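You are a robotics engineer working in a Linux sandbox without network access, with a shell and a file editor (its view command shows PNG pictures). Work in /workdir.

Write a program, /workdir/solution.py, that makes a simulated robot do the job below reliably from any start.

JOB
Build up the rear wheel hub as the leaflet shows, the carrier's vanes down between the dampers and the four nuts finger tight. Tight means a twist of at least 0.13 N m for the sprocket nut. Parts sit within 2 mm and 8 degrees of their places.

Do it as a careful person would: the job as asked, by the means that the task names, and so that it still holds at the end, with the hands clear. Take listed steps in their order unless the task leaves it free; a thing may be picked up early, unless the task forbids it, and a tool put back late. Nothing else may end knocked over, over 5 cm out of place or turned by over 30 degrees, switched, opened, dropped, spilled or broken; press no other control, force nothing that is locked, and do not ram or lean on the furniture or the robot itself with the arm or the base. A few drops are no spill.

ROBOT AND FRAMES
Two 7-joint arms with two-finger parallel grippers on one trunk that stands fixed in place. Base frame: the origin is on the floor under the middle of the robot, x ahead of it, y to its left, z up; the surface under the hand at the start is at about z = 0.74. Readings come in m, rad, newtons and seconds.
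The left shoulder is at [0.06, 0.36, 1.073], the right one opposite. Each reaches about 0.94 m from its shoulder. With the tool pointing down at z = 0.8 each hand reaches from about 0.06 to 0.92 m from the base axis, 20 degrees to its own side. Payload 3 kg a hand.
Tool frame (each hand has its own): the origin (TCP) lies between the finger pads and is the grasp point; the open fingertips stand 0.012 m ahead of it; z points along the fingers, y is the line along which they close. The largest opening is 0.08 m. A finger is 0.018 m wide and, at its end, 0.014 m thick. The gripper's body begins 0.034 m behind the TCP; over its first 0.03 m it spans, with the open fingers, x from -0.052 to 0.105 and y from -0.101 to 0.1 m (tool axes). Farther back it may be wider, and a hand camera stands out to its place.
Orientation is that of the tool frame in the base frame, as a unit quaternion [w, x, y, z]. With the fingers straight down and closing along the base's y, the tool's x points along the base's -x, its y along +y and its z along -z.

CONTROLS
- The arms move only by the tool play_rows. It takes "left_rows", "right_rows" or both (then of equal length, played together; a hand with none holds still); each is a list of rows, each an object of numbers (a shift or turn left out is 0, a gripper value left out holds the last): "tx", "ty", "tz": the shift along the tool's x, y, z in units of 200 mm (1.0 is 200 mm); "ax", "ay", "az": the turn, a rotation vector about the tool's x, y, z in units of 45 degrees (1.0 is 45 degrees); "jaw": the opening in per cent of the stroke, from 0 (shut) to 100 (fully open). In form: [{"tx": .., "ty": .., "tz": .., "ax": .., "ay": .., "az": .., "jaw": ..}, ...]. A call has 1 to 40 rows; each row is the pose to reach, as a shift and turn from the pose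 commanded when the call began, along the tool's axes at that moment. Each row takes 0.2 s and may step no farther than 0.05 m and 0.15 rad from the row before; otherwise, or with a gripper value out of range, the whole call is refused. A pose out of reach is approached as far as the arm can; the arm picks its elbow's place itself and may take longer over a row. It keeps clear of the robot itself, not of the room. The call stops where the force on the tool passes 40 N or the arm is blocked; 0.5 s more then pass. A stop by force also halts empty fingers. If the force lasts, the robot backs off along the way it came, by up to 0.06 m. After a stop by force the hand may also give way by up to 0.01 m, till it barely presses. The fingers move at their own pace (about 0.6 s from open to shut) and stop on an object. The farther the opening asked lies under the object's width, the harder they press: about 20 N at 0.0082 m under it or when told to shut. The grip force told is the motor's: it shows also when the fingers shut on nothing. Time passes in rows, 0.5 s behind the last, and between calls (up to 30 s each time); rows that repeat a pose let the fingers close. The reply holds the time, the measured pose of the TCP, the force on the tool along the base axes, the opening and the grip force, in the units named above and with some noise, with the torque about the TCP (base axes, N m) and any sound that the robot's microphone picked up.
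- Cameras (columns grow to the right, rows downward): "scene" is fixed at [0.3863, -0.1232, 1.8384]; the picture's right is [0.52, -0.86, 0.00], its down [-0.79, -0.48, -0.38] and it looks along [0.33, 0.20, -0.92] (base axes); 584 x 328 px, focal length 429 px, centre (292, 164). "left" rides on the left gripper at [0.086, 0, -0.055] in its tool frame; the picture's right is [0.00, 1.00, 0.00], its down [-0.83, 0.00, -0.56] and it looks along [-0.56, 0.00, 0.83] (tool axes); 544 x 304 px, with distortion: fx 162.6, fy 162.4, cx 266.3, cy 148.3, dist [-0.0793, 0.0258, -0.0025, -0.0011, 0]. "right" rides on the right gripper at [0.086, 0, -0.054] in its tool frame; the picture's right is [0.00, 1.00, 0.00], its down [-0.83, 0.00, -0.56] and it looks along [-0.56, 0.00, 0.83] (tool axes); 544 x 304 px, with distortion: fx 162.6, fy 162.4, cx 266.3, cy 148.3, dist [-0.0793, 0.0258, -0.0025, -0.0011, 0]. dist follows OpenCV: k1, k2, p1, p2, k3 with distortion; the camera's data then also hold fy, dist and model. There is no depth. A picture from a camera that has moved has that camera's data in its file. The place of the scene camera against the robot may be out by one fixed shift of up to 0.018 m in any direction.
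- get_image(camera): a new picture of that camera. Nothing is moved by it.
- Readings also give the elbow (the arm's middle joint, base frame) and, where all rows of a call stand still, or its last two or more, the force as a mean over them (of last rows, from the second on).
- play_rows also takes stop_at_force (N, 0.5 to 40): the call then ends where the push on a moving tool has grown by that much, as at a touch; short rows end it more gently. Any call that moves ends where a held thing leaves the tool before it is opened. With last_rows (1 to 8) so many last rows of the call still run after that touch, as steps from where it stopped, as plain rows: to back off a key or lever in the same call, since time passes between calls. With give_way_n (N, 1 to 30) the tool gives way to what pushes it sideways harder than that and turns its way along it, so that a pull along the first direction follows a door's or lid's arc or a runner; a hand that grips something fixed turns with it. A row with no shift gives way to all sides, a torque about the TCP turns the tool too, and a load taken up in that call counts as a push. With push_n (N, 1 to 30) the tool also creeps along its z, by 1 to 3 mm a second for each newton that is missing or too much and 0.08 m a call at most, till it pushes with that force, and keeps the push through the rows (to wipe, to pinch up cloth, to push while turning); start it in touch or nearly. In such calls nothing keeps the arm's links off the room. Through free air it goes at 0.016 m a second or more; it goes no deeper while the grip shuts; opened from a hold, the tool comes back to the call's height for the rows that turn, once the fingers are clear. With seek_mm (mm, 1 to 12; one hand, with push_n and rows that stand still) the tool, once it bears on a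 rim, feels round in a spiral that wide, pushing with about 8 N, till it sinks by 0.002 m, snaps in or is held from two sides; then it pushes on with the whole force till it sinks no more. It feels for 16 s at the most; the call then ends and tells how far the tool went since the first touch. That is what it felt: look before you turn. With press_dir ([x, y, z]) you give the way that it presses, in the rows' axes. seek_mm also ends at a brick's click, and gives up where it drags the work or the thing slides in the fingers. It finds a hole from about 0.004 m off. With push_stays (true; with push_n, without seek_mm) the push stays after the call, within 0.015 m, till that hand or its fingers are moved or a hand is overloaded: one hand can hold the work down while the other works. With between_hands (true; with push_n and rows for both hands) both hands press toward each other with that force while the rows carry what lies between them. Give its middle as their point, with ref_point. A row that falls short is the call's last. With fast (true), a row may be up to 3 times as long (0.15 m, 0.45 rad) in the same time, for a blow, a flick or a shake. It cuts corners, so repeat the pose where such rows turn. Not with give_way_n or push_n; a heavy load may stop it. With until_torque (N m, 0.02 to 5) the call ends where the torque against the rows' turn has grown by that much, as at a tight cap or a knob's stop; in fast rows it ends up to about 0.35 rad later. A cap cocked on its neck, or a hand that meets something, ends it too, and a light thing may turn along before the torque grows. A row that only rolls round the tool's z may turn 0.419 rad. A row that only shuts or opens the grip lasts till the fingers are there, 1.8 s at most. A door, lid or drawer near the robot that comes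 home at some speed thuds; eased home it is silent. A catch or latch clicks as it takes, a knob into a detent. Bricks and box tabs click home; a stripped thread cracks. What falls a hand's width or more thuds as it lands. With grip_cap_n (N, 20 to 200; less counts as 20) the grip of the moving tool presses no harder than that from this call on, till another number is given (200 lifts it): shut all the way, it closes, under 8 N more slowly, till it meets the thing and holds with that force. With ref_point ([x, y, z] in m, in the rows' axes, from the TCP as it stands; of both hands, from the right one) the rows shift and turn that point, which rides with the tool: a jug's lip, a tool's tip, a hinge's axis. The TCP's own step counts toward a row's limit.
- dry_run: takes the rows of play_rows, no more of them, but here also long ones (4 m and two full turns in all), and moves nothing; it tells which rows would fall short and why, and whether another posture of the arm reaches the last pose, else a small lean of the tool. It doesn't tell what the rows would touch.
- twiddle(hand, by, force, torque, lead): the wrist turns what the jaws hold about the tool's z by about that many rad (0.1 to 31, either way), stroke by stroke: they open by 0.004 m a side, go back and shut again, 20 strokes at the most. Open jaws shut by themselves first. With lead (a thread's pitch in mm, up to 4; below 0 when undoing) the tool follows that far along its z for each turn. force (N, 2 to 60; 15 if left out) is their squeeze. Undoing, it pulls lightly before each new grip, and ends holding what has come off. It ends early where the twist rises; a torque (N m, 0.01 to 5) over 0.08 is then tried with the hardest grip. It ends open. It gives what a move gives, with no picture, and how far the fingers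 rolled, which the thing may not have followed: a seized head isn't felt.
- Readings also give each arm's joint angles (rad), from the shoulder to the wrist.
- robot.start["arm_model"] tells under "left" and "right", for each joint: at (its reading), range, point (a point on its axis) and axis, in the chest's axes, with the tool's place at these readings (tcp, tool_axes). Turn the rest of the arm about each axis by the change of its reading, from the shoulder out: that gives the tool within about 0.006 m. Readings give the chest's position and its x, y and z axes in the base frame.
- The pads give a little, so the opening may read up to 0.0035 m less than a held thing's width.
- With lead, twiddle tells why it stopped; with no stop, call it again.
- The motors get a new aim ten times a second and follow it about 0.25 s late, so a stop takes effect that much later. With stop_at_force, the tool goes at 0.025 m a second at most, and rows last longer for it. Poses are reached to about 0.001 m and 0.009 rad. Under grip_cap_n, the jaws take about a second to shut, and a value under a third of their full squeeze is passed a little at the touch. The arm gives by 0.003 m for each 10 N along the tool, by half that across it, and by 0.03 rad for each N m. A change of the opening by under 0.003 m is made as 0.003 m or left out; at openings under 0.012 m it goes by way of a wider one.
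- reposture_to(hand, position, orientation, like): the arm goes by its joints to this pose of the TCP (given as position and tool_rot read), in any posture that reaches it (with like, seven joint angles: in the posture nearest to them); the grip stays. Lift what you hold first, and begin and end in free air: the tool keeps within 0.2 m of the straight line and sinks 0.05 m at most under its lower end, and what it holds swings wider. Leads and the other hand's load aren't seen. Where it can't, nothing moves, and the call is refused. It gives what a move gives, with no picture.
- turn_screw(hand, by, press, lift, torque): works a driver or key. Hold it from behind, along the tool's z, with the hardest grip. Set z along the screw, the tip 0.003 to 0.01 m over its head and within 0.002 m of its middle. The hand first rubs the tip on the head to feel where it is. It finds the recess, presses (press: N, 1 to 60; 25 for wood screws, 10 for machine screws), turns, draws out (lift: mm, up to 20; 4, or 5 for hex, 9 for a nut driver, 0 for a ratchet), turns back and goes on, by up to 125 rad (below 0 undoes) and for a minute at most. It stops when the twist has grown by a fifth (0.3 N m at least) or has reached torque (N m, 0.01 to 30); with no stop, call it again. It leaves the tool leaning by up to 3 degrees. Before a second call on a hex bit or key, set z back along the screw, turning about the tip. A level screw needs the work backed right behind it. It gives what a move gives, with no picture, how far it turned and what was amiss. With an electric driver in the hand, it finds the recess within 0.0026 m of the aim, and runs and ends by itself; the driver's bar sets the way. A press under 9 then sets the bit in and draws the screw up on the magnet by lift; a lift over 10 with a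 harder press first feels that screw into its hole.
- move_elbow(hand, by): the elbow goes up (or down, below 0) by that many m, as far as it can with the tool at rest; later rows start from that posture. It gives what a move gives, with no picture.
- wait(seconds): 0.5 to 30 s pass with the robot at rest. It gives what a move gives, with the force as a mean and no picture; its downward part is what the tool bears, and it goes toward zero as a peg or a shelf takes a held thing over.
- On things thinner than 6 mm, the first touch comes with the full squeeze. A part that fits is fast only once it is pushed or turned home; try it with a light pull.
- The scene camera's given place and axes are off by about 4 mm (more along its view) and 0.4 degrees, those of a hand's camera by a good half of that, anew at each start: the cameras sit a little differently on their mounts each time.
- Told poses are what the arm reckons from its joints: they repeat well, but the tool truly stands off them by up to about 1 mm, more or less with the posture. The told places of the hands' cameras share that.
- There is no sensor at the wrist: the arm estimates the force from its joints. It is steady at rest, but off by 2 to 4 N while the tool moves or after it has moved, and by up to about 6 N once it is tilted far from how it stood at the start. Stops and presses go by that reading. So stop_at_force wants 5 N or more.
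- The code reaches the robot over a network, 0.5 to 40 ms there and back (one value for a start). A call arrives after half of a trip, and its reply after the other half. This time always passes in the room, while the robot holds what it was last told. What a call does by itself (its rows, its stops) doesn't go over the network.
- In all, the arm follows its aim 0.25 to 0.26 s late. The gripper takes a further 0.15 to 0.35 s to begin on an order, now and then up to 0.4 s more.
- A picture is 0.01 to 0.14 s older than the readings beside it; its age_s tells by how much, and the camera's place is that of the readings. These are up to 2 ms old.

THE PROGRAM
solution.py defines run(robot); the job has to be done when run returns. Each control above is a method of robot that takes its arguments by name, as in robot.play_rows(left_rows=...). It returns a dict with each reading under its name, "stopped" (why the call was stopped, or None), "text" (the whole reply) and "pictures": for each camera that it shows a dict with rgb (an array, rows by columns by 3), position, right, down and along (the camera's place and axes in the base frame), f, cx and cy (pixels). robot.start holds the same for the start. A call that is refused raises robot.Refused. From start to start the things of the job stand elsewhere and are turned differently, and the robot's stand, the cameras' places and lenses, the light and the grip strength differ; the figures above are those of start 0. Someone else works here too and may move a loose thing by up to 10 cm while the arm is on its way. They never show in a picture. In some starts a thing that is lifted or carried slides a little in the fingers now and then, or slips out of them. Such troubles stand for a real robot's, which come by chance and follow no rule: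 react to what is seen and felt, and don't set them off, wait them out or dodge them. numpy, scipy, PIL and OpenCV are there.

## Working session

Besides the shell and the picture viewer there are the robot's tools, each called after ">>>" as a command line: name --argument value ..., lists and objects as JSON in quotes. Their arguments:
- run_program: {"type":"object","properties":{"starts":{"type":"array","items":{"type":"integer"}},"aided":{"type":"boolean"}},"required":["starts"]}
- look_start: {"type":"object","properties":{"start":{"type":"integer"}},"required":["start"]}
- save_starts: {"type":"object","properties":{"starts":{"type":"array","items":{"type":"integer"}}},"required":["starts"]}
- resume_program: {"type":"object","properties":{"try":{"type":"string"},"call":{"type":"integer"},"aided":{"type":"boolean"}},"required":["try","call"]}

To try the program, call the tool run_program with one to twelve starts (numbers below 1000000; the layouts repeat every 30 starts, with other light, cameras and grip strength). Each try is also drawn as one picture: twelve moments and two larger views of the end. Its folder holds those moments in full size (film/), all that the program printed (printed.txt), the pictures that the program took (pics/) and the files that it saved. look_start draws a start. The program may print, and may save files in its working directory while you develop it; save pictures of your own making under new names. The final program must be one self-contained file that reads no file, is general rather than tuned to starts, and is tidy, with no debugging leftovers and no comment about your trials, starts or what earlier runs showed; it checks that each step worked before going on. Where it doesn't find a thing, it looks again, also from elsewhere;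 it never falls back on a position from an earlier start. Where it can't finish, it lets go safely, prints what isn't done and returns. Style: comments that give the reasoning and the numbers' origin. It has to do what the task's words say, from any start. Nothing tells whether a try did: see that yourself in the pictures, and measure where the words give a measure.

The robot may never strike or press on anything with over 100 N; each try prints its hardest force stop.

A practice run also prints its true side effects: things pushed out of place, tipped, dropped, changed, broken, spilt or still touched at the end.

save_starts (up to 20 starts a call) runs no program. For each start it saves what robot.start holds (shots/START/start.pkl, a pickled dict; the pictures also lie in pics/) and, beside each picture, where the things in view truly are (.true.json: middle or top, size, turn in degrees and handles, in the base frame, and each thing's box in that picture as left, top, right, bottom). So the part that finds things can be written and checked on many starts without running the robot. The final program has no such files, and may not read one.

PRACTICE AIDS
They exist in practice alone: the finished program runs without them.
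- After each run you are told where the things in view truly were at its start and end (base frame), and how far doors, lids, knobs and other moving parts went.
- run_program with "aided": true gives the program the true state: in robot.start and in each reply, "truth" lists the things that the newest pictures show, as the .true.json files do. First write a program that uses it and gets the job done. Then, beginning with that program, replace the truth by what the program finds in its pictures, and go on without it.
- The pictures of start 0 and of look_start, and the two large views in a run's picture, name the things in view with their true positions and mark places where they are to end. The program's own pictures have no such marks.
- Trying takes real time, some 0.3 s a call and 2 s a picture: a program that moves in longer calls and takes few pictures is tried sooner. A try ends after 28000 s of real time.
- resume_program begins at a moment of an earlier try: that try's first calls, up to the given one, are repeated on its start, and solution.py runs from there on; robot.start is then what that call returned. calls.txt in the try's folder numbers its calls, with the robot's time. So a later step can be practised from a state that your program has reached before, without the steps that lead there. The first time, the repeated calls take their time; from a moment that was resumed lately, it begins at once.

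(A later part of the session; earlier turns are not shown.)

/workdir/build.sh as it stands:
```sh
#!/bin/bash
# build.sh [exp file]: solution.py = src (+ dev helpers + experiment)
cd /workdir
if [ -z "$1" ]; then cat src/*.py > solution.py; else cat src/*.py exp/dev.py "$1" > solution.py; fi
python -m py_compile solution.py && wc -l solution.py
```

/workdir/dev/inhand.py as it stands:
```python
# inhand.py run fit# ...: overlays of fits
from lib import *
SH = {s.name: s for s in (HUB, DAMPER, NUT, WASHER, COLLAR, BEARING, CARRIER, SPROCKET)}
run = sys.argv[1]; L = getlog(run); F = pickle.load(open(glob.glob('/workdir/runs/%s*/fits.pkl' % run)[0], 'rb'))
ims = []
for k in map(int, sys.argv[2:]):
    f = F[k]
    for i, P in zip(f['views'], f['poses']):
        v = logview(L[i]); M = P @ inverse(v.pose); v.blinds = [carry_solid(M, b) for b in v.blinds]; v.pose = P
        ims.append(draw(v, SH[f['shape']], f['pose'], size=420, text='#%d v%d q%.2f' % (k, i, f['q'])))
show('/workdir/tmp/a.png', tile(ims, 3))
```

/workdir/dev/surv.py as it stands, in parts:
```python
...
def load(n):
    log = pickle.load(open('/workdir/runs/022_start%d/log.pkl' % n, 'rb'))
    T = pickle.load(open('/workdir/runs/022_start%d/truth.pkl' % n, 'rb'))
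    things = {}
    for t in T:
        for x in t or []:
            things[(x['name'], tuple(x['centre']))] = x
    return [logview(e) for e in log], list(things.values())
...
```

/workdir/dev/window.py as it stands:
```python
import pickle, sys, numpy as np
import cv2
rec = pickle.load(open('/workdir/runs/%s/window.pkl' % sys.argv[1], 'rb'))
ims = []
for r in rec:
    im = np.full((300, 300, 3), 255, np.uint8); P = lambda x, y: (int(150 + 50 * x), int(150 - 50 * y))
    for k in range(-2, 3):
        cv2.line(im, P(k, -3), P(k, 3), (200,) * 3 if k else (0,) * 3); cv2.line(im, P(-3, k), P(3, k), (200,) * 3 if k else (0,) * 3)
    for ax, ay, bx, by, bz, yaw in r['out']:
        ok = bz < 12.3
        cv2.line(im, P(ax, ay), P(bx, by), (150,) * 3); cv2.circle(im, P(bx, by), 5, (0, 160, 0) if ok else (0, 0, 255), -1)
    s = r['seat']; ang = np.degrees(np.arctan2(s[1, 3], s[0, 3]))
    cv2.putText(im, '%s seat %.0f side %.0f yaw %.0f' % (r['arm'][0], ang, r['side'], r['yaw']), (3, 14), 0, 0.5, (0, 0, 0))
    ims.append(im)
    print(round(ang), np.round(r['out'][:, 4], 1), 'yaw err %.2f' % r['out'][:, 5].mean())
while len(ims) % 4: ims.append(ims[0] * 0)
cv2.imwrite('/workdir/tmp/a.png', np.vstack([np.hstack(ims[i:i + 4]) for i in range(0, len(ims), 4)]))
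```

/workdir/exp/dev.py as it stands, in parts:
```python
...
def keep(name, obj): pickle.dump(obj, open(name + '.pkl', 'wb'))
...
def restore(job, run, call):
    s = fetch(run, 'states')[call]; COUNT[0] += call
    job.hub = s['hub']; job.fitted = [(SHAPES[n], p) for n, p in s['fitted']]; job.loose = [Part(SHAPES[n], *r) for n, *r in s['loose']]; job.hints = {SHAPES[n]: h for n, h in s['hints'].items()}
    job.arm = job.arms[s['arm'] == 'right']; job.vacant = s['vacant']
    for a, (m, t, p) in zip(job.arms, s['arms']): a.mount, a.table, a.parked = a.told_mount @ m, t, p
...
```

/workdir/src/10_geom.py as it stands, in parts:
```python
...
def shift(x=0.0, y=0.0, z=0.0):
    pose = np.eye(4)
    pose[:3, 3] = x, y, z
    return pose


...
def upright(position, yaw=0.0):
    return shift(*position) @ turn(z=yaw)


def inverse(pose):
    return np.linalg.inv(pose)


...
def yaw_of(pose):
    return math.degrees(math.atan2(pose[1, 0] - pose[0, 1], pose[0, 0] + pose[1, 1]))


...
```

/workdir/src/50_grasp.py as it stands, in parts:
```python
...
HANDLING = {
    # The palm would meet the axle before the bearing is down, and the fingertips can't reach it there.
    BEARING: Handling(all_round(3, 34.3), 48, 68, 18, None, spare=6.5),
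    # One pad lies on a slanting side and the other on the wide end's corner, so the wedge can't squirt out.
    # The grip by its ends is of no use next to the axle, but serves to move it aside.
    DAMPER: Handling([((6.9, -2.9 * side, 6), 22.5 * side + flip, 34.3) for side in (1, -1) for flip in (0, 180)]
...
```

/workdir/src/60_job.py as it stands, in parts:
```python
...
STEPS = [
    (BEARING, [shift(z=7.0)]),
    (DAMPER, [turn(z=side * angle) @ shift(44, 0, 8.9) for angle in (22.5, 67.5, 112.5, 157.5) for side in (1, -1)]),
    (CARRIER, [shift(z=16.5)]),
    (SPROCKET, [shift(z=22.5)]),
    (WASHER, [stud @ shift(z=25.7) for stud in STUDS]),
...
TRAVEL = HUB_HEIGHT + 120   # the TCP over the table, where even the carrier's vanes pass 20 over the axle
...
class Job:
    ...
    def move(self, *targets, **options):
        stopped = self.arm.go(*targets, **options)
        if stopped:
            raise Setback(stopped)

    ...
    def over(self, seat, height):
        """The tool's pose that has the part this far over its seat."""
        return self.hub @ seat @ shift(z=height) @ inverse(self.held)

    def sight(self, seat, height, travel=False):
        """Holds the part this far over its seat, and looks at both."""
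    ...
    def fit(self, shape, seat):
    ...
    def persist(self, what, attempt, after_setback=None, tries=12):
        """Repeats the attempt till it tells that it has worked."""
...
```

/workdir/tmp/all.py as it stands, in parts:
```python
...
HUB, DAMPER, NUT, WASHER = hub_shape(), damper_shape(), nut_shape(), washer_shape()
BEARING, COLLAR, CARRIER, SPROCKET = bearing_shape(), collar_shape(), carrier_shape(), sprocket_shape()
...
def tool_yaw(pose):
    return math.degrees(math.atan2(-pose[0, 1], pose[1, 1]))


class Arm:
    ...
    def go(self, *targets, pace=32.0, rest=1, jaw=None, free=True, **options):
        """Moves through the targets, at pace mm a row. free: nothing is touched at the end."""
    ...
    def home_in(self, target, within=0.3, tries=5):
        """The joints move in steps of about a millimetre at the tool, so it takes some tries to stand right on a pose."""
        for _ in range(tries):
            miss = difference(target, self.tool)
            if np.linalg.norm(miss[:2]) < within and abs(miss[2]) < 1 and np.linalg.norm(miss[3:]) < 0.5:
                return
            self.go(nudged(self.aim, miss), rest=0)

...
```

View /workdir/tmp/a.png

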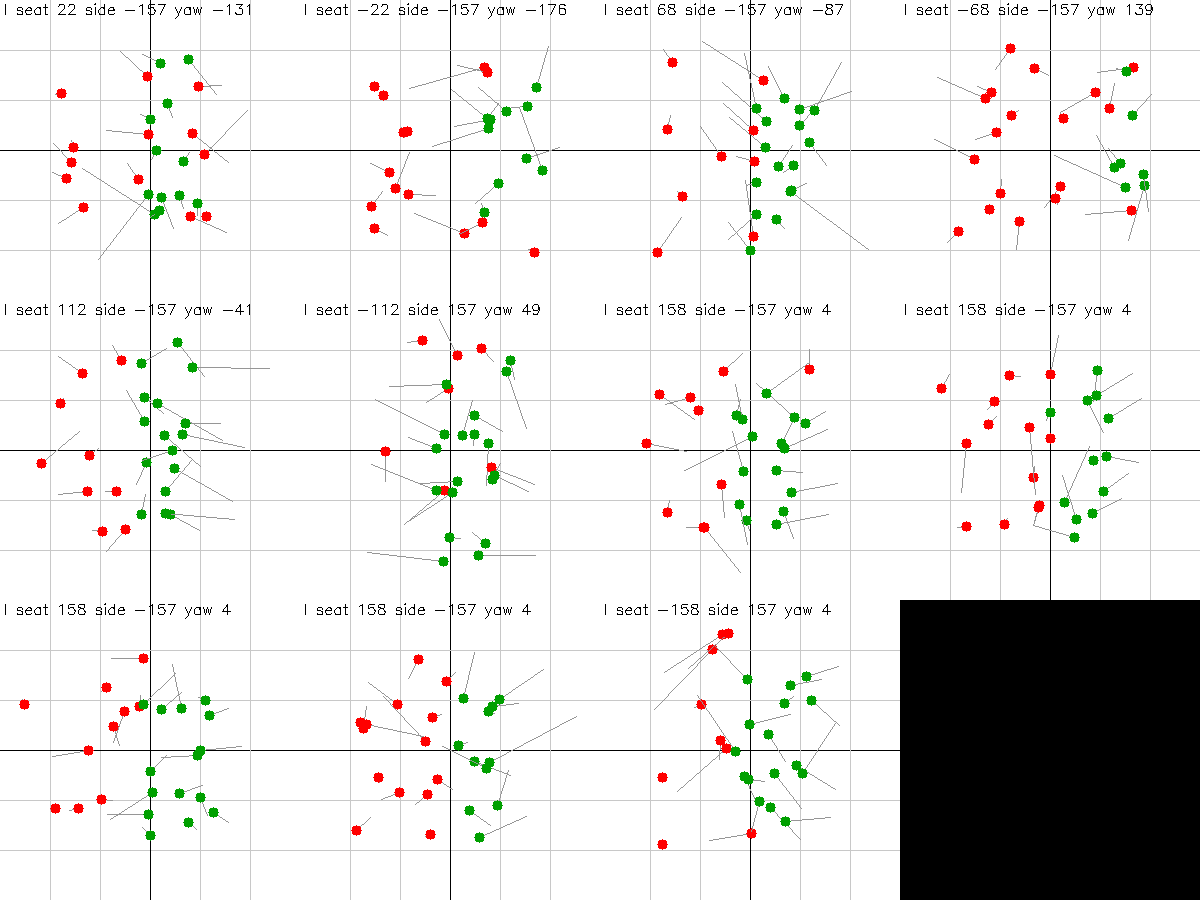

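```bash
cd /workdir && cat > exp/window2.py <<'EOF'


def body_(robot):
    job = Job(robot); restore(job, '027_start59', CALL)
    _insert = Job.insert
    rec = []
    def insert(self, seat):
        arm = self.arm; h = HANDLING[self.load.shape]
        self.sight(seat, arm.table + TRAVEL - self.over(seat, 0)[2, 3], travel=True)
        self.sight(seat, h.entry + 8)
        out = []
        # a frame at the seat with x pointing away from the camera
        frame = inverse(self.hub) @ upright((self.hub @ seat)[:3, 3], tool_yaw(arm.tool))
        here = lambda: (inverse(self.hub @ frame) @ arm.tool @ self.held)
        low = max(h.entry - 8, h.release)
        for dx in (-1.4, -0.7, 0, 0.7, 1.4):
            for dy in (-1.4, -0.7, 0, 0.7, 1.4):
                s = frame @ shift(dx, dy) @ inverse(frame) @ seat
                self.move(self.over(s, h.entry + 3), pace=10)
                arm.home_in(self.over(s, h.entry + 3), 0.4, 2)
                a = here()
                arm.go(self.over(s, low), pace=2, stop_at_force=7)
                b = here()
                out.append((*a[:2, 3], *b[:2, 3], b[2, 3] - low + 10.5, yaw_of(b)))
                self.move(shift(z=h.entry + 3 - b[2, 3]) @ arm.aim, pace=10, rest=0)
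        rec.append(dict(seat=seat, side=h.entry, out=np.array(out), yaw=tool_yaw(arm.tool), arm=arm.side))
        keep('window', rec)
        self.move(self.over(seat, h.entry + 8), pace=10)
        _insert(self, seat)
    Job.insert = insert
    for shape, seat in [(WASHER, s) for s in STEPS[4][1]] + [(NUT, s) for s in STEPS[5][1][:2]] + [(COLLAR, STEPS[6][1][0])]:
        job.persist('fit', lambda: job.fit(shape, seat))
EOF
c=$(grep '== fit washer' runs/027_start59/trace.txt | head -1 | sed 's/.*call \([0-9]*\).*/\1/'); echo $c; sed -i "s/CALL/$c/" exp/window2.py; ./build.sh exp/window2.py
```

```text
388
1458 solution.py
```

>>> resume_program --try "027_start59" --call 388

```text
start 59: the program ran to its end; ended at 1544 s after 794 calls; force stops 0; side effects: none; picture: runs/031_start59/film.png
truly, at the start (base frame, m): rear wheel hub middle [0.836, 0.055, 0.803], turned -86.0 degrees; wheel bearing middle [0.622, -0.268, 0.751], turned 10.0 degrees; rubber damper middle [0.633, 0.458, 0.756], turned -122.0 degrees; rubber damper middle [0.627, 0.379, 0.756], turned -6.0 degrees; rubber damper middle [0.627, 0.311, 0.756], turned 7.0 degrees; rubber damper middle [0.627, 0.243, 0.756], turned -2.0 degrees; rubber damper middle [0.695, 0.447, 0.756], turned 0.0 degrees; rubber damper middle [0.686, 0.395, 0.756], turned 85.0 degrees; rubber damper middle [0.695, 0.311, 0.756], turned 7.0 degrees; rubber damper middle [0.695, 0.243, 0.756], turned -2.0 degrees; sprocket carrier middle [0.656, -0.136, 0.767], turned -90.0 degrees; gold sprocket middle [0.786, -0.267, 0.767], turned -90.0 degrees; steel washer middle [0.825, 0.435, 0.753], turned -90.0 degrees; steel washer middle [0.825, 0.375, 0.753], turned -90.0 degrees; steel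 washer middle [0.825, 0.315, 0.753], turned -90.0 degrees; steel washer middle [0.825, 0.255, 0.753], turned -90.0 degrees
truly, at the end (base frame, m): rear wheel hub middle [0.643, 0.055, 0.803], turned -86.0 degrees; rubber damper middle [0.623, 0.095, 0.804], turned 117.0 degrees; rubber damper middle [0.601, 0.068, 0.804], turned 161.0 degrees; sprocket carrier middle [0.643, 0.055, 0.823], turned -85.0 degrees; gold sprocket middle [0.644, 0.055, 0.827], turned -86.0 degrees; steel washer middle [0.639, 0.109, 0.831], turned -115.0 degrees; steel washer middle [0.828, 0.374, 0.755], turned -86.0 degrees; steel washer middle [0.697, 0.058, 0.831], turned -114.0 degrees; blue axle collar middle [0.82, -0.11, 0.751], turned -90.0 degrees; sprocket nut middle [0.763, 0.435, 0.749], turned -90.0 degrees; sprocket nut middle [0.763, 0.375, 0.749], turned -90.0 degrees; sprocket nut middle [0.762, 0.315, 0.749], turned -90.0 degrees; sprocket nut middle [0.762, 0.255, 0.749], turned -90.0 degrees; beige sprocket tray middle [0.73, -0.21, 0.755], turned -90.0 degrees; green damper tray middle [0.725, 0.345, 0.747], turned -90.0 degrees; rear hub leaflet middle [1.053, 0.079, 0.873], turned -92.0 degrees
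Trying again to fit: the washer does not go in
Trying again to fit: the washer does not go in
Trying again to fit: the washer is not where it was
Trying again to fit: the washer is not where it was
Trying again to fit: the washer is not where it was
Trying again to fit: the washer is not where it was
Trying again to fit: the washer is not where it was
Trying again to fit: the washer is not where it was
Trying again to fit: the washer is not where it was
Trying again to fit: the washer is not where it was
Trying again to fit: the washer is not where it was
Trying again to fit: the washer is not where it was
Trying again to fit: the washer is not where it was
Traceback (most recent call last):
  File "solution.py", line 1421, in run
    globals().get('body_', _run)(robot)
    ~~~~~~~~~~~~~~~~~~~~~~~~~~~~^^^^^^^
  File "solution.py", line 1458, in body_
    job.persist('fit', lambda: job.fit(shape, seat))
    ~~~~~~~~~~~^^^^^^^^^^^^^^^^^^^^^^^^^^^^^^^^^^^^^
  File "solution.py", line 1321, in persist
    raise Stuck(f'could not {what}')
<run_path>.Stuck: could not fit

real 1192 s, sim 1544 s, 1182 calls, 107 looks
```

```bash
cd /workdir && python dev/window.py 031_start59 | cut -c1-220; grep '>>>\|== fit' runs/031_start59/trace.txt | cut -c1-120 | head -30; n=$(grep -n 'does not go in' runs/031_start59/trace.txt | tail -1 | cut -d: -f1); sed -n "$((n-25)),$((n+110))p" runs/031_start59/trace.txt | cut -c1-150
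```

```text
0 [10.8 10.5 11.  10.9 20.7 19.4 10.5 10.6 19.5 19.4 19.9 19.1 19.2 18.1
 19.4 20.  18.9 18.6 17.7 18.8 17.8 17.7 17.8 18.  17.9] yaw err 0.32
0 [10.5 10.7 10.5 10.8 19.7 11.2 19.1 10.8 10.5 19.2 19.8 18.8 18.5 18.3
 18.  18.  17.5 17.7 17.6 18.6 17.6 17.9 18.  17.4 17.8] yaw err -0.25
90 [10.5 10.3 11.4 11.  19.2 10.5 10.3 18.8  9.9 19.  18.5 10.7 10.5 11.3
 18.9 18.2 17.9 10.7 18.7 19.  18.8 10.4 18.3 17.  18.8] yaw err 0.18
180 [10.7 10.6 11.3 10.5 19.5 19.8 10.9 10.8 17.2 17.7 10.  10.8 10.8 11.2
 16.9 16.5 15.8 16.  15.5 15.8 16.2 15.9 15.8 15.9 16.9] yaw err 15.01
== fit washer [54.  0. 26.] call 390 real 206 loose hub0 bea0 dam0 car0 spr0 was4 nut4 col1
>>> Trying again to fit: the washer does not go in
== fit washer [54.  0. 26.] call 546 real 395 loose hub0 bea0 dam0 car0 spr0 was4 nut4 col1
== fit washer [ 0. 54. 26.] call 699 real 575 loose hub0 bea0 dam0 car0 spr0 was3 nut4 col1
== fit washer [-54.   0.  26.] call 835 real 723 loose hub0 bea0 dam0 car0 spr0 was2 nut4 col1
>>> Trying again to fit: the washer does not go in
== fit washer [-54.   0.  26.] call 994 real 957 loose hub0 bea0 dam0 car0 spr0 was2 nut4 col1
>>> Trying again to fit: the washer is not where it was
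== fit washer [-54.   0.  26.] call 1001 real 962 loose hub0 bea0 dam0 car0 spr0 was2 nut4 col1
>>> Trying again to fit: the washer is not where it was
== fit washer [-54.   0.  26.] call 1008 real 967 loose hub0 bea0 dam0 car0 spr0 was1 nut4 col1
>>> Trying again to fit: the washer is not where it was
== fit washer [-54.   0.  26.] call 1017 real 974 loose hub0 bea0 dam0 car0 spr0 was1 nut4 col1
>>> Trying again to fit: the washer is not where it was
== fit washer [-54.   0.  26.] call 1038 real 994 loose hub0 bea0 dam0 car0 spr0 was1 nut4 col1
>>> Trying again to fit: the washer is not where it was
== fit washer [-54.   0.  26.] call 1067 real 1036 loose hub0 bea0 dam0 car0 spr0 was1 nut4 col1
>>> Trying again to fit: the washer is not where it was
== fit washer [-54.   0.  26.] call 1097 real 1080 loose hub0 bea0 dam0 car0 spr0 was1 nut4 col1
>>> Trying again to fit: the washer is not where it was
== fit washer [-54.   0.  26.] call 1129 real 1125 loose hub0 bea0 dam0 car0 spr0 was1 nut4 col1
>>> Trying again to fit: the washer is not where it was
== fit washer [-54.   0.  26.] call 1138 real 1136 loose hub0 bea0 dam0 car0 spr0 was2 nut4 col1
>>> Trying again to fit: the washer is not where it was
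== fit washer [-54.   0.  26.] call 1149 real 1149 loose hub0 bea0 dam0 car0 spr0 was2 nut4 col1
>>> Trying again to fit: the washer is not where it was
== fit washer [-54.   0.  26.] call 1162 real 1163 loose hub0 bea0 dam0 car0 spr0 was1 nut4 col1
>>> Trying again to fit: the washer is not where it was
>>> Traceback (most recent call last):
>>> real 1192 s, sim 1544 s, 1182 calls, 107 looks
  l c972 t1234.9 n4 [587.6  53.3 853.4] y-27.5 err [-0.8  0.1  6.5] F [0.5 0.8 1.7] op 19.1/33 {'stop_at_force': 7} stopped in row 3 (left hand): the 
   lower -> 6.50
  l c973 t1236.0 n3 [587.5  53.2 862.7] y-27.5 err [-0.1 -0.1 -0.2] F [ 0.7  0.9 -1.4] op 19.1/33   
  l c974 t1236.9 n2 [589.2  53.4 863.8] y-27.5 err [0.8 0.2 0.9] F [ 0.6  1.5 -0.7] op 19.1/33   
 look 31 sight call 975
   fit#66 washer see_load [31] [ 0.   -0.   -4.05] yaw 15.00 lean [-0.12 -0.03] q 0.37
   fit#67 sprocket see_hub [31] [642.75  55.6  830.42] yaw 2.75 lean [-0.22 -0.03] q 0.94
  l c976 t1238.1 n2 [588.9  53.2 857.8] y-27.2 err [ 0.1  0.1 -0.1] F [0.7 0.6 0.8] op 19.1/33   
  l c977 t1239.8 n7 [589.3  52.9 853.7] y-27.2 err [ 0.5 -0.2  6.8] F [1.1 1.4 1.4] op 19.1/33 {'stop_at_force': 7} stopped in row 6 (left hand): the 
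  l c978 t1241.2 n5 [588.9  53.  853.7] y-27.2 err [ 0.1 -0.1  6.8] F [0.4 0.9 2. ] op 19.1/32 {'stop_at_force': 7} stopped in row 4 (left hand): the 
   lower -> 6.80
  l c979 t1250.7 n5 [589.7  49.6 853.9] y-27.2 err [ 0.8 -3.4  1.2] F [1.8 0.1 0.5] op 19.1/33 {'push_n': 12, 'seek_mm': 3} stopped in row 5 (left han
  l c980 t1251.6 n2 [590.1  48.8 862.5] y-27.2 err [ 0.4 -0.8 -0.4] F [-0.6  1.3 -1. ] op 19.1/33   
  l c981 t1252.5 n2 [588.9  53.2 863.1] y-27.2 err [0.1 0.1 0.2] F [ 1.1  0.6 -0.5] op 19.1/33   
 look 32 sight call 982
   fit#68 washer see_load [32] [-0.   -0.    1.59] yaw 15.00 lean [-0.28 -0.16] q 0.08
   fit#69 sprocket see_hub [32] [642.38  55.07 830.42] yaw 4.62 lean [-0.22 -0.02] q 0.89
  l c983 t1253.6 n2 [588.4  51.4 857.8] y-25.3 err [-0.2  0.6 -0.1] F [0.1 2.  0.7] op 19.1/34   
  l c984 t1254.3 n1 [588.4  50.3 857.5] y-25.4 err [-0.3 -0.1 -0.5] F [-0.5  1.1 -0.1] op 19.1/33   
  l c985 t1255.0 n1 [588.7  50.6 857.8] y-25.3 err [-0.2 -0.3 -0.6] F [-0.5  1.3  0.1] op 19.1/33   
  l c986 t1256.7 n7 [588.5  50.5 853.6] y-25.4 err [-0.1 -0.3  6.7] F [0.9 0.9 0.4] op 19.1/33 {'stop_at_force': 7} stopped in row 6 (left hand): the 
  l c987 t1258.1 n5 [588.5  50.4 853.7] y-25.4 err [-0.1 -0.4  6.8] F [0.6 1.8 0.7] op 19.1/32 {'stop_at_force': 7} stopped in row 4 (left hand): the 
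   lower -> 6.80
  l c988 t1263.9 n5 [589.3  51.1 853.2] y-25.7 err [ 0.8  0.7 -0.1] F [-0.2  1.   1.9] op 19.1/33 {'push_n': 12, 'seek_mm': 3} stopped in row 5 (left 
  l c989 t1265.0 n3 [589.3  51.1 863.4] y-25.7 err [0.  0.  0.5] F [-0.2  2.1 -0.6] op 19.1/33   
>>> Trying again to fit: the washer does not go in
  l c990 t1266.2 n3 [589.6  52.4 927.8] y-25.7 err [0.3 1.3 0.3] F [-0.4  1.1 -1.5] op 19.1/33   
  l c991 t1270.1 n17 [825.  255.1 777.7] y-15.1 err [0.5 0.2 0. ] F [ 0.1  0.9 -0.2] op 19.1/33   
  l c992 t1272.0 n7 [825.9 254.8 764.3] y-15.1 err [ 1.4 -0.1  1.6] F [3.8 1.4 1.2] op 19.1/33 {'stop_at_force': 7}  
   lower -> 1.63
  l c993 t1272.9 n1 [824.3 254.8 762.2] y-15.1 err [-0.8 -0.1 -1.2] F [0.8 2.2 0.2] op 29.3/0   
  l c994 t1274.6 n6 [824.7 254.1 901.6] y-15.1 err [-0.4 -0.8 -0.9] F [ 0.3 -0.1 -0.9] op 29.3/0   
== fit washer [-54.   0.  26.] call 994 real 957 loose hub0 bea0 dam0 car0 spr0 was2 nut4 col1
  l c995 t1277.2 n9 [843.3 374.4 822. ] y-0.1 err [-0.5 -0.2 -1.6] F [1.1 0.5 0.8] op 80.0/0   
 look 33 take call 996
   fit#70 washer examine [33] [826.52 373.46 755.56] yaw 0.01 lean [-0.   -0.01] q 0.50
   fit#71 washer examine [33] [832.52 373.18 746.71] yaw 0.01 lean [ 0.04 -0.01] q 0.48
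   fit#72 washer examine [33] [834.8  373.15 742.83] yaw 0.00 lean [ 0.04 -0.  ] q 0.52
  l c997 t1278.5 n3 [843.4 374.6 902.3] y-0.1 err [-0.1  0.1 -0.2] F [-0.4  0.8  0.1] op 80.0/0   
  l c998 t1280.0 n5 [789.6 374.  902.2] y-0.1 err [-0.4 -0.6  0.2] F [ 0.3  1.1 -1. ] op 80.0/0   
 look 34 look_from call 999
   fit#73 washer find [34] [761.4  315.03 754.51] yaw -0.01 lean [ 0. -0.] q 0.46
   fit#75 washer find [34] [761.93 374.2  753.88] yaw -0.00 lean [0.02 0.  ] q 0.50
   fit#76 washer find [34] [824.57 373.35 755.97] yaw -0.00 lean [-0.02  0.  ] q 0.63
   fit#77 washer find [34] [761.72 433.02 754.83] yaw 0.00 lean [0. 0.] q 0.46
>>> Trying again to fit: the washer is not where it was
  l c1000 t1281.4 n1 [789.6 374.  902.2] y-0.1 err [-0.2 -0.3  0.1] F [ 0.5  0.9 -1. ] op 80.0/0   
  l c1001 t1282.3 n2 [789.6 374.  902.2] y-0.1 err [-0.2 -0.3 -0.3] F [ 0.4  1.  -0.8] op 80.0/0   
== fit washer [-54.   0.  26.] call 1001 real 962 loose hub0 bea0 dam0 car0 spr0 was2 nut4 col1
  l c1002 t1285.0 n10 [844.4 250.3 823.5] y-14.9 err [0.6 0.7 0.5] F [ 0.5  2.2 -0.9] op 80.0/0   
 look 35 take call 1003
   fit#82 washer examine [35] [823.68 257.07 755.69] yaw 0.01 lean [-0.02 -0.  ] q 0.21
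   fit#83 washer examine [35] [828.69 250.45 746.82] yaw 0.01 lean [0.02 0.  ] q 0.27
   fit#84 washer examine [35] [830.68 249.84 743.03] yaw 0.00 lean [0.   0.01] q 0.37
  l c1004 t1286.4 n3 [844.6 250.3 902.6] y-14.9 err [0.5 0.3 0.1] F [ 0.4  0.7 -0.9] op 80.0/0   
  l c1005 t1287.9 n5 [790.2 254.3 902.2] y-0.1 err [ 0.2 -0.5  0.2] F [ 0.3  0.5 -1.3] op 80.0/0   
 look 36 look_from call 1006
   fit#85 washer find [36] [761.97 254.36 754.12] yaw -0.00 lean [0.01 0.  ] q 0.56
   fit#87 washer find [36] [825.21 372.39 755.8 ] yaw 0.00 lean [-0.01 -0.01] q 0.46
>>> Trying again to fit: the washer is not where it was
  l c1007 t1289.2 n1 [790.3 254.4 902.2] y-0.1 err [ 0.2 -0.2  0.1] F [ 0.3  0.5 -1.4] op 80.0/0   
  l c1008 t1290.2 n2 [790.3 254.4 902.2] y-0.1 err [ 0.2 -0.2 -0.3] F [ 0.3  0.6 -1.6] op 80.0/0   
== fit washer [-54.   0.  26.] call 1008 real 967 loose hub0 bea0 dam0 car0 spr0 was1 nut4 col1
  l c1009 t1291.5 n4 [790.3 254.5 902.2] y0.5 err [ 0.3 -0.3  0.2] F [0.5 1.3 0.1] op 80.0/0   
 look 37 look_from call 1010
   fit#94 washer find [37] [762.07 254.29 753.99] yaw -0.00 lean [0.02 0.  ] q 0.56
   fit#97 washer find [37] [824.89 372.23 756.  ] yaw 0.00 lean [-0.01 -0.02] q 0.46
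   fit#102 washer find [37] [822.32 427.93 755.27] yaw 0.00 lean [0.   0.01] q 0.44
  l c1011 t1294.7 n10 [844.1 373.9 822.8] y0.2 err [-0.5  0.5 -0.2] F [-0.3  0.9  0.5] op 80.0/0   
 look 38 take call 1012
   fit#103 washer examine [38] [828.68 373.39 755.35] yaw -0.00 lean [0.01 0.01] q 0.40
   fit#104 washer examine [38] [832.65 373.38 746.93] yaw -0.00 lean [ 0.02 -0.  ] q 0.44
   fit#105 washer examine [38] [828.84 374.1  743.06] yaw -0.00 lean [-0.01  0.01] q 0.38
  l c1013 t1295.9 n3 [844.5 374.  902.3] y0.2 err [ 0.2  0.4 -0.2] F [ 1.6  2.  -0.7] op 80.0/0   
  l c1014 t1297.4 n5 [790.  373.3 902.6] y0.2 err [ 0.  -0.1  0.6] F [ 1.   1.1 -0.3] op 80.0/0   
 look 39 look_from call 1015
   fit#106 washer find [39] [762.03 314.94 754.49] yaw -0.01 lean [ 0.   -0.01] q 0.48
   fit#107 washer find [39] [762.27 374.35 754.18] yaw -0.00 lean [0.01 0.  ] q 0.52
   fit#109 washer find [39] [824.97 373.81 756.02] yaw 0.00 lean [-0.01  0.  ] q 0.52
   fit#111 washer find [39] [822.87 259.47 755.37] yaw -0.00 lean [-0.01 -0.01] q 0.46
>>> Trying again to fit: the washer is not where it was
  l c1016 t1298.8 n1 [790.  373.3 902.6] y0.2 err [ 0.  -0.   0.3] F [ 0.9  1.  -0.3] op 80.0/0   
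  l c1017 t1299.7 n2 [790.  373.3 902.6] y0.2 err [ 0.  -0.   0.1] F [ 1.1  1.  -0.2] op 80.0/0   
== fit washer [-54.   0.  26.] call 1017 real 974 loose hub0 bea0 dam0 car0 spr0 was1 nut4 col1
  l c1018 t1301.6 n7 [789.5 255.  902.1] y-0.2 err [-0.5  0.2  0.1] F [ 0.8  1.8 -0.2] op 80.0/0   
 look 40 look_from call 1019
   fit#115 washer find [40] [761.8  254.83 754.03] yaw -0.00 lean [0.01 0.  ] q 0.46
   fit#118 washer find [40] [826.41 375.39 755.54] yaw -0.00 lean [ 0.   -0.01] q 0.52
  l c1020 t1303.6 n4 [789.9 270.  901.8] y-0.2 err [-0.1  0.  -0.2] F [ 0.4  1.5 -0.5] op 80.0/0   
 look 41 look_from call 1021
   fit#124 washer find [41] [761.62 254.43 754.27] yaw -0.01 lean [0.01 0.  ] q 0.56
   fit#129 washer find [41] [824.36 371.47 755.66] yaw -0.00 lean [-0.  0.] q 0.42
  l c1022 t1306.1 n7 [689.7 270.2 902.2] y-0.2 err [-0.3  0.2  0.2] F [ 0.6  0.8 -0.2] op 80.0/0   
 look 42 look_from call 1023
   fit#133 washer find [42] [763.82 253.9  755.84] yaw -0.00 lean [-0.02  0.  ] q 0.42
   fit#135 washer find [42] [759.24 314.26 755.43] yaw 0.00 lean [-0.03 -0.  ] q 0.42
  l c1024 t1309.3 n10 [790.4 101.  901.3] y-0.1 err [ 0.4  1.  -0.7] F [-0.7  2.3 -0.9] op 80.0/0   
 look 43 look_from call 1025
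   fit#142 washer find [43] [ 819.42 -115.67  755.11] yaw -0.01 lean [-0.03 -0.02] q 0.58
   fit#148 washer find [43] [822.93 248.93 755.46] yaw -0.00 lean [-0.    0.02] q 0.58
  l c1026 t1313.2 n14 [789.2 439.9 903. ] y0.2 err [-0.8 -0.1  1. ] F [-0.1  1.2  0. ] op 80.0/0   
 look 44 look_from call 1027
   fit#151 washer find [44] [762.11 434.4  753.93] yaw -0.01 lean [0.02 0.  ] q 0.54
   fit#152 washer find [44] [761.4  374.95 754.49] yaw -0.01 lean [ 0.01 -0.01] q 0.42
   fit#155 washer find [44] [824.72 374.63 755.88] yaw -0.00 lean [-0.01  0.01] q 0.54
   fit#156 washer find [44] [822.45 261.43 755.16] yaw -0.01 lean [-0.01  0.  ] q 0.44
  l c1028 t1317.3 n15 [689.4  99.9 902.7] y-0.1 err [-0.6 -0.1  0.7] F [1.1 2.3 0.6] op 80.0/0   
 look 45 look_from call 1029
   fit#161 washer find [45] [ 820.61 -114.73  755.67] yaw -0.00 lean [-0.03  0.  ] q 0.52
  l c1030 t1321.9 n15 [844.  373.8 822.3] y-0.1 err [-1.  -0.  -0.7] F [0.6 0.3 1.1] op 80.0/0   
 look 46 take call 1031
   fit#169 washer examine [46] [826.75 373.69 755.68] yaw 0.00 lean [-0.01 -0.  ] q 0.62
   fit#170 washer examine [46] [827.24 374.34 746.81] yaw 0.00 lean [ 0.01 -0.01] q 0.42
   fit#171 washer examine [46] [829.13 374.08 743.07] yaw 0.00 lean [-0.01  0.  ] q 0.44
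  l c1032 t1323.3 n4 [827.2 373.6 787.6] y0.2 err [ 0.4 -0.1 -0.1] F [-0.8  1.9 -0.9] op 37.8/0   
 look 47 take call 1033
   fit#172 washer examine [46, 47] [826.94 373.87 755.14] yaw 0.00 lean [-0.01 -0.  ] q 0.45
   fit#173 washer examine [46, 47] [832.83 373.42 748.05] yaw -0.00 lean [-0.02  0.01] q 0.36
   fit#174 washer examine [46, 47] [835.31 372.95 742.24] yaw 0.01 lean [ 0.07 -0.02] q 0.47
  l c1034 t1324.8 n4 [826.6 373.5 902.1] y0.2 err [-0.4 -0.1 -0.4] F [ 0.3  1.5 -0.9] op 37.8/0   
  l c1035 t1326.3 n5 [789.7 373.9 902.2] y0.2 err [-0.3  0.2  0.2] F [0.2 0.7 0. ] op 80.0/0   
 look 48 look_from call 1036
   fit#175 washer find [48] [762.15 375.05 753.83] yaw -0.00 lean [ 0.02 -0.  ] q 0.56
   fit#176 washer find [48] [761.57 315.36 754.27] yaw -0.01 lean [ 0.01 -0.01] q 0.48
   fit#178 washer find [48] [824.65 374.21 755.97] yaw -0.00 lean [-0.02  0.  ] q 0.48
   fit#179 washer find [48] [760.21 434.41 755.1 ] yaw 0.00 lean [0. 0.] q 0.44
   fit#180 washer find [48] [822.24 260.32 755.83] yaw 0.00 lean [-0. -0.] q 0.44
>>> Trying again to fit: the washer is not where it was
  l c1037 t1327.7 n1 [789.7 373.9 902.2] y0.2 err [-0.1  0.1  0.1] F [0.4 0.5 0. ] op 80.0/0   
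  l c1038 t1328.6 n2 [789.7 373.9 902.2] y0.2 err [-0.1  0.1 -0.3] F [0.3 0.8 0.1] op 80.0/0   
== fit washer [-54.   0.  26.] call 1038 real 994 loose hub0 bea0 dam0 car0 spr0 was1 nut4 col1
  l c1039 t1330.5 n7 [789.7 254.6 902. ] y-0.2 err [-0.3 -0.2  0. ] F [0.  1.4 0.7] op 80.0/0   
 look 49 look_from call 1040
   fit#184 washer find [49] [761.87 255.18 754.51] yaw 0.00 lean [ 0.01 -0.  ] q 0.52
   fit#185 washer find [49] [761.25 313.81 754.59] yaw 0.00 lean [0.01 0.01] q 0.48
   fit#186 washer find [49] [825.47 374.37 755.7 ] yaw 0.00 lean [-0.01 -0.  ] q 0.42
```

View /workdir/tmp/a.png

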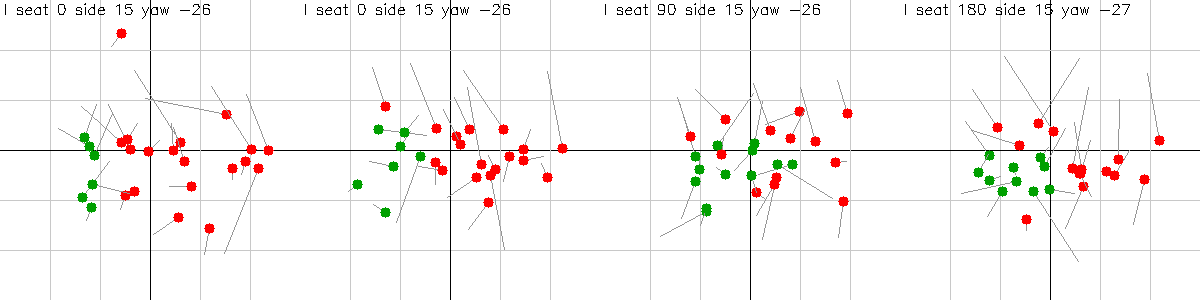

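```bash
cd /workdir && f=$(ls shots/0/pics/*.true.json | head -1); head -c 700 $f; echo; ls runs/031_start59/pics | tail -3; cat dev/lib.py | head -70
```

```text
{"time_s": 0.0, "things": [{"name": "rear wheel hub", "centre": [0.833, 0.059, 0.803], "size": [0.16, 0.16, 0.126], "yaw": -89.0, "tilt": 0, "foot_top_z": [0.74, 0.866], "box": [147, 172, 203, 220]}, {"name": "wheel bearing", "centre": [0.635, -0.308, 0.751], "size": [0.035, 0.035, 0.014], "yaw": -4.0, "tilt": 0, "foot_top_z": [0.744, 0.758], "box": [28, 140, 50, 151]}, {"name": "rubber damper", "centre": [0.627, 0.447, 0.756], "size": [0.028, 0.039, 0.024], "yaw": 0.0, "tilt": 0, "foot_top_z": [0.744, 0.768], "box": [278, 139, 291, 151]}, {"name": "rubber damper", "centre": [0.627, 0.379, 0.756], "size": [0.028, 0.039, 0.024], "yaw": -6.0, "tilt": 0, "foot_top_z": [0.744, 0.768], "box": [25
904_left.png
906_left.json
906_left.png
import glob, pickle, sys, json
for f in sorted(glob.glob('/workdir/src/[1-4]*.py')): exec(compile(open(f).read(), f, 'exec'))
def qR(q): return Rotation.from_quat([q[1], q[2], q[3], q[0]]).as_matrix()
def oldview(e, mount=np.zeros(6)):
    p = e['pic']; T = np.eye(4); C = np.stack([p['right'], p['down'], p['along']], 1)
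    T[:3, :3] = Rotation.from_matrix(C).as_matrix(); T[:3, 3] = p['position'] * 1000
    T = T @ shift(*mount[:3]) @ turn(*mount[3:])
    h = e['cam']; tool = np.eye(4); tool[:3, :3] = qR(e['last'][h + '_tool_rot']); tool[:3, 3] = np.array(e['last'][h + '_position']) * 1000
    w = e['last'][h + '_opening'] * 500
    bl = [carry_solid(tool, block(box(-11, 11, *sorted((s * (w - 2), s * (w + 30)))), -40, 13)) for s in (1, -1)]
    v = View(p, T, bl); v.rgb = p['rgb']; return v
def draw(v, shape, pose, others=(), size=500, zoom=None, text=''):
    P, n = v.edges_of(shape, pose, others)
    uv = v.project(P) if len(P) else v.project(pose[None, :3, 3])
    c = (uv.min(0) + uv.max(0)) / 2
    s = zoom or min(10, size / (1.25 * max((uv.max(0) - uv.min(0)).max(), 1)))
    M = np.float32([[-s, 0, c[0] * s + size / 2], [0, -s, c[1] * s + size / 2]])
    im = cv2.warpAffine(np.clip(v.image, 0, 255).astype(np.uint8), M, (size, size), flags=cv2.INTER_CUBIC)
    if len(P):
        off, st, ok = v.nearest_edges(P, n, shape.tone, 1.2); st = st * ok
        for p, o, t in zip(uv, off, st):
            q = (M[:, :2] @ p + M[:, 2]) * 16
            cv2.circle(im, (int(q[0]), int(q[1])), 18, (0, 255, 255) if abs(o) < 0.7 and t > 3 else (255, 0, 255), -1, cv2.LINE_AA, 4)
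    cv2.putText(im, text, (4, 16), 0, 0.5, (255, 255, 0), 1)
    return im
def tile(ims, cols):
    ims = list(ims)
    while len(ims) % cols: ims.append(np.zeros_like(ims[0]))
    return np.vstack([np.hstack(ims[i:i + cols]) for i in range(0, len(ims), cols)])
def show(f, im): cv2.imwrite(f, im[:, :, ::-1])
def fmt(T): return '%s yaw %.2f lean %s' % (np.round(T[:3, 3], 2), yaw_of(T), np.round(np.degrees(T[:2, 2]), 2))
def logview(e):
    v = View.__new__(View); v.pose, v.blinds, v.lens, v.distortion, v.image, v.tool = e['pose'].copy(), e['blinds'], e['lens'], e['dist'], e['image'].astype(np.float32), e['tool']
    return v
def getlog(run): return pickle.load(open(glob.glob('/workdir/runs/%s*/log.pkl' % run)[0], 'rb'))
```

```bash
cd /workdir/dev && python inhand.py 031_start59 70 82 103 169 172 66
```

```text
(no output)
```

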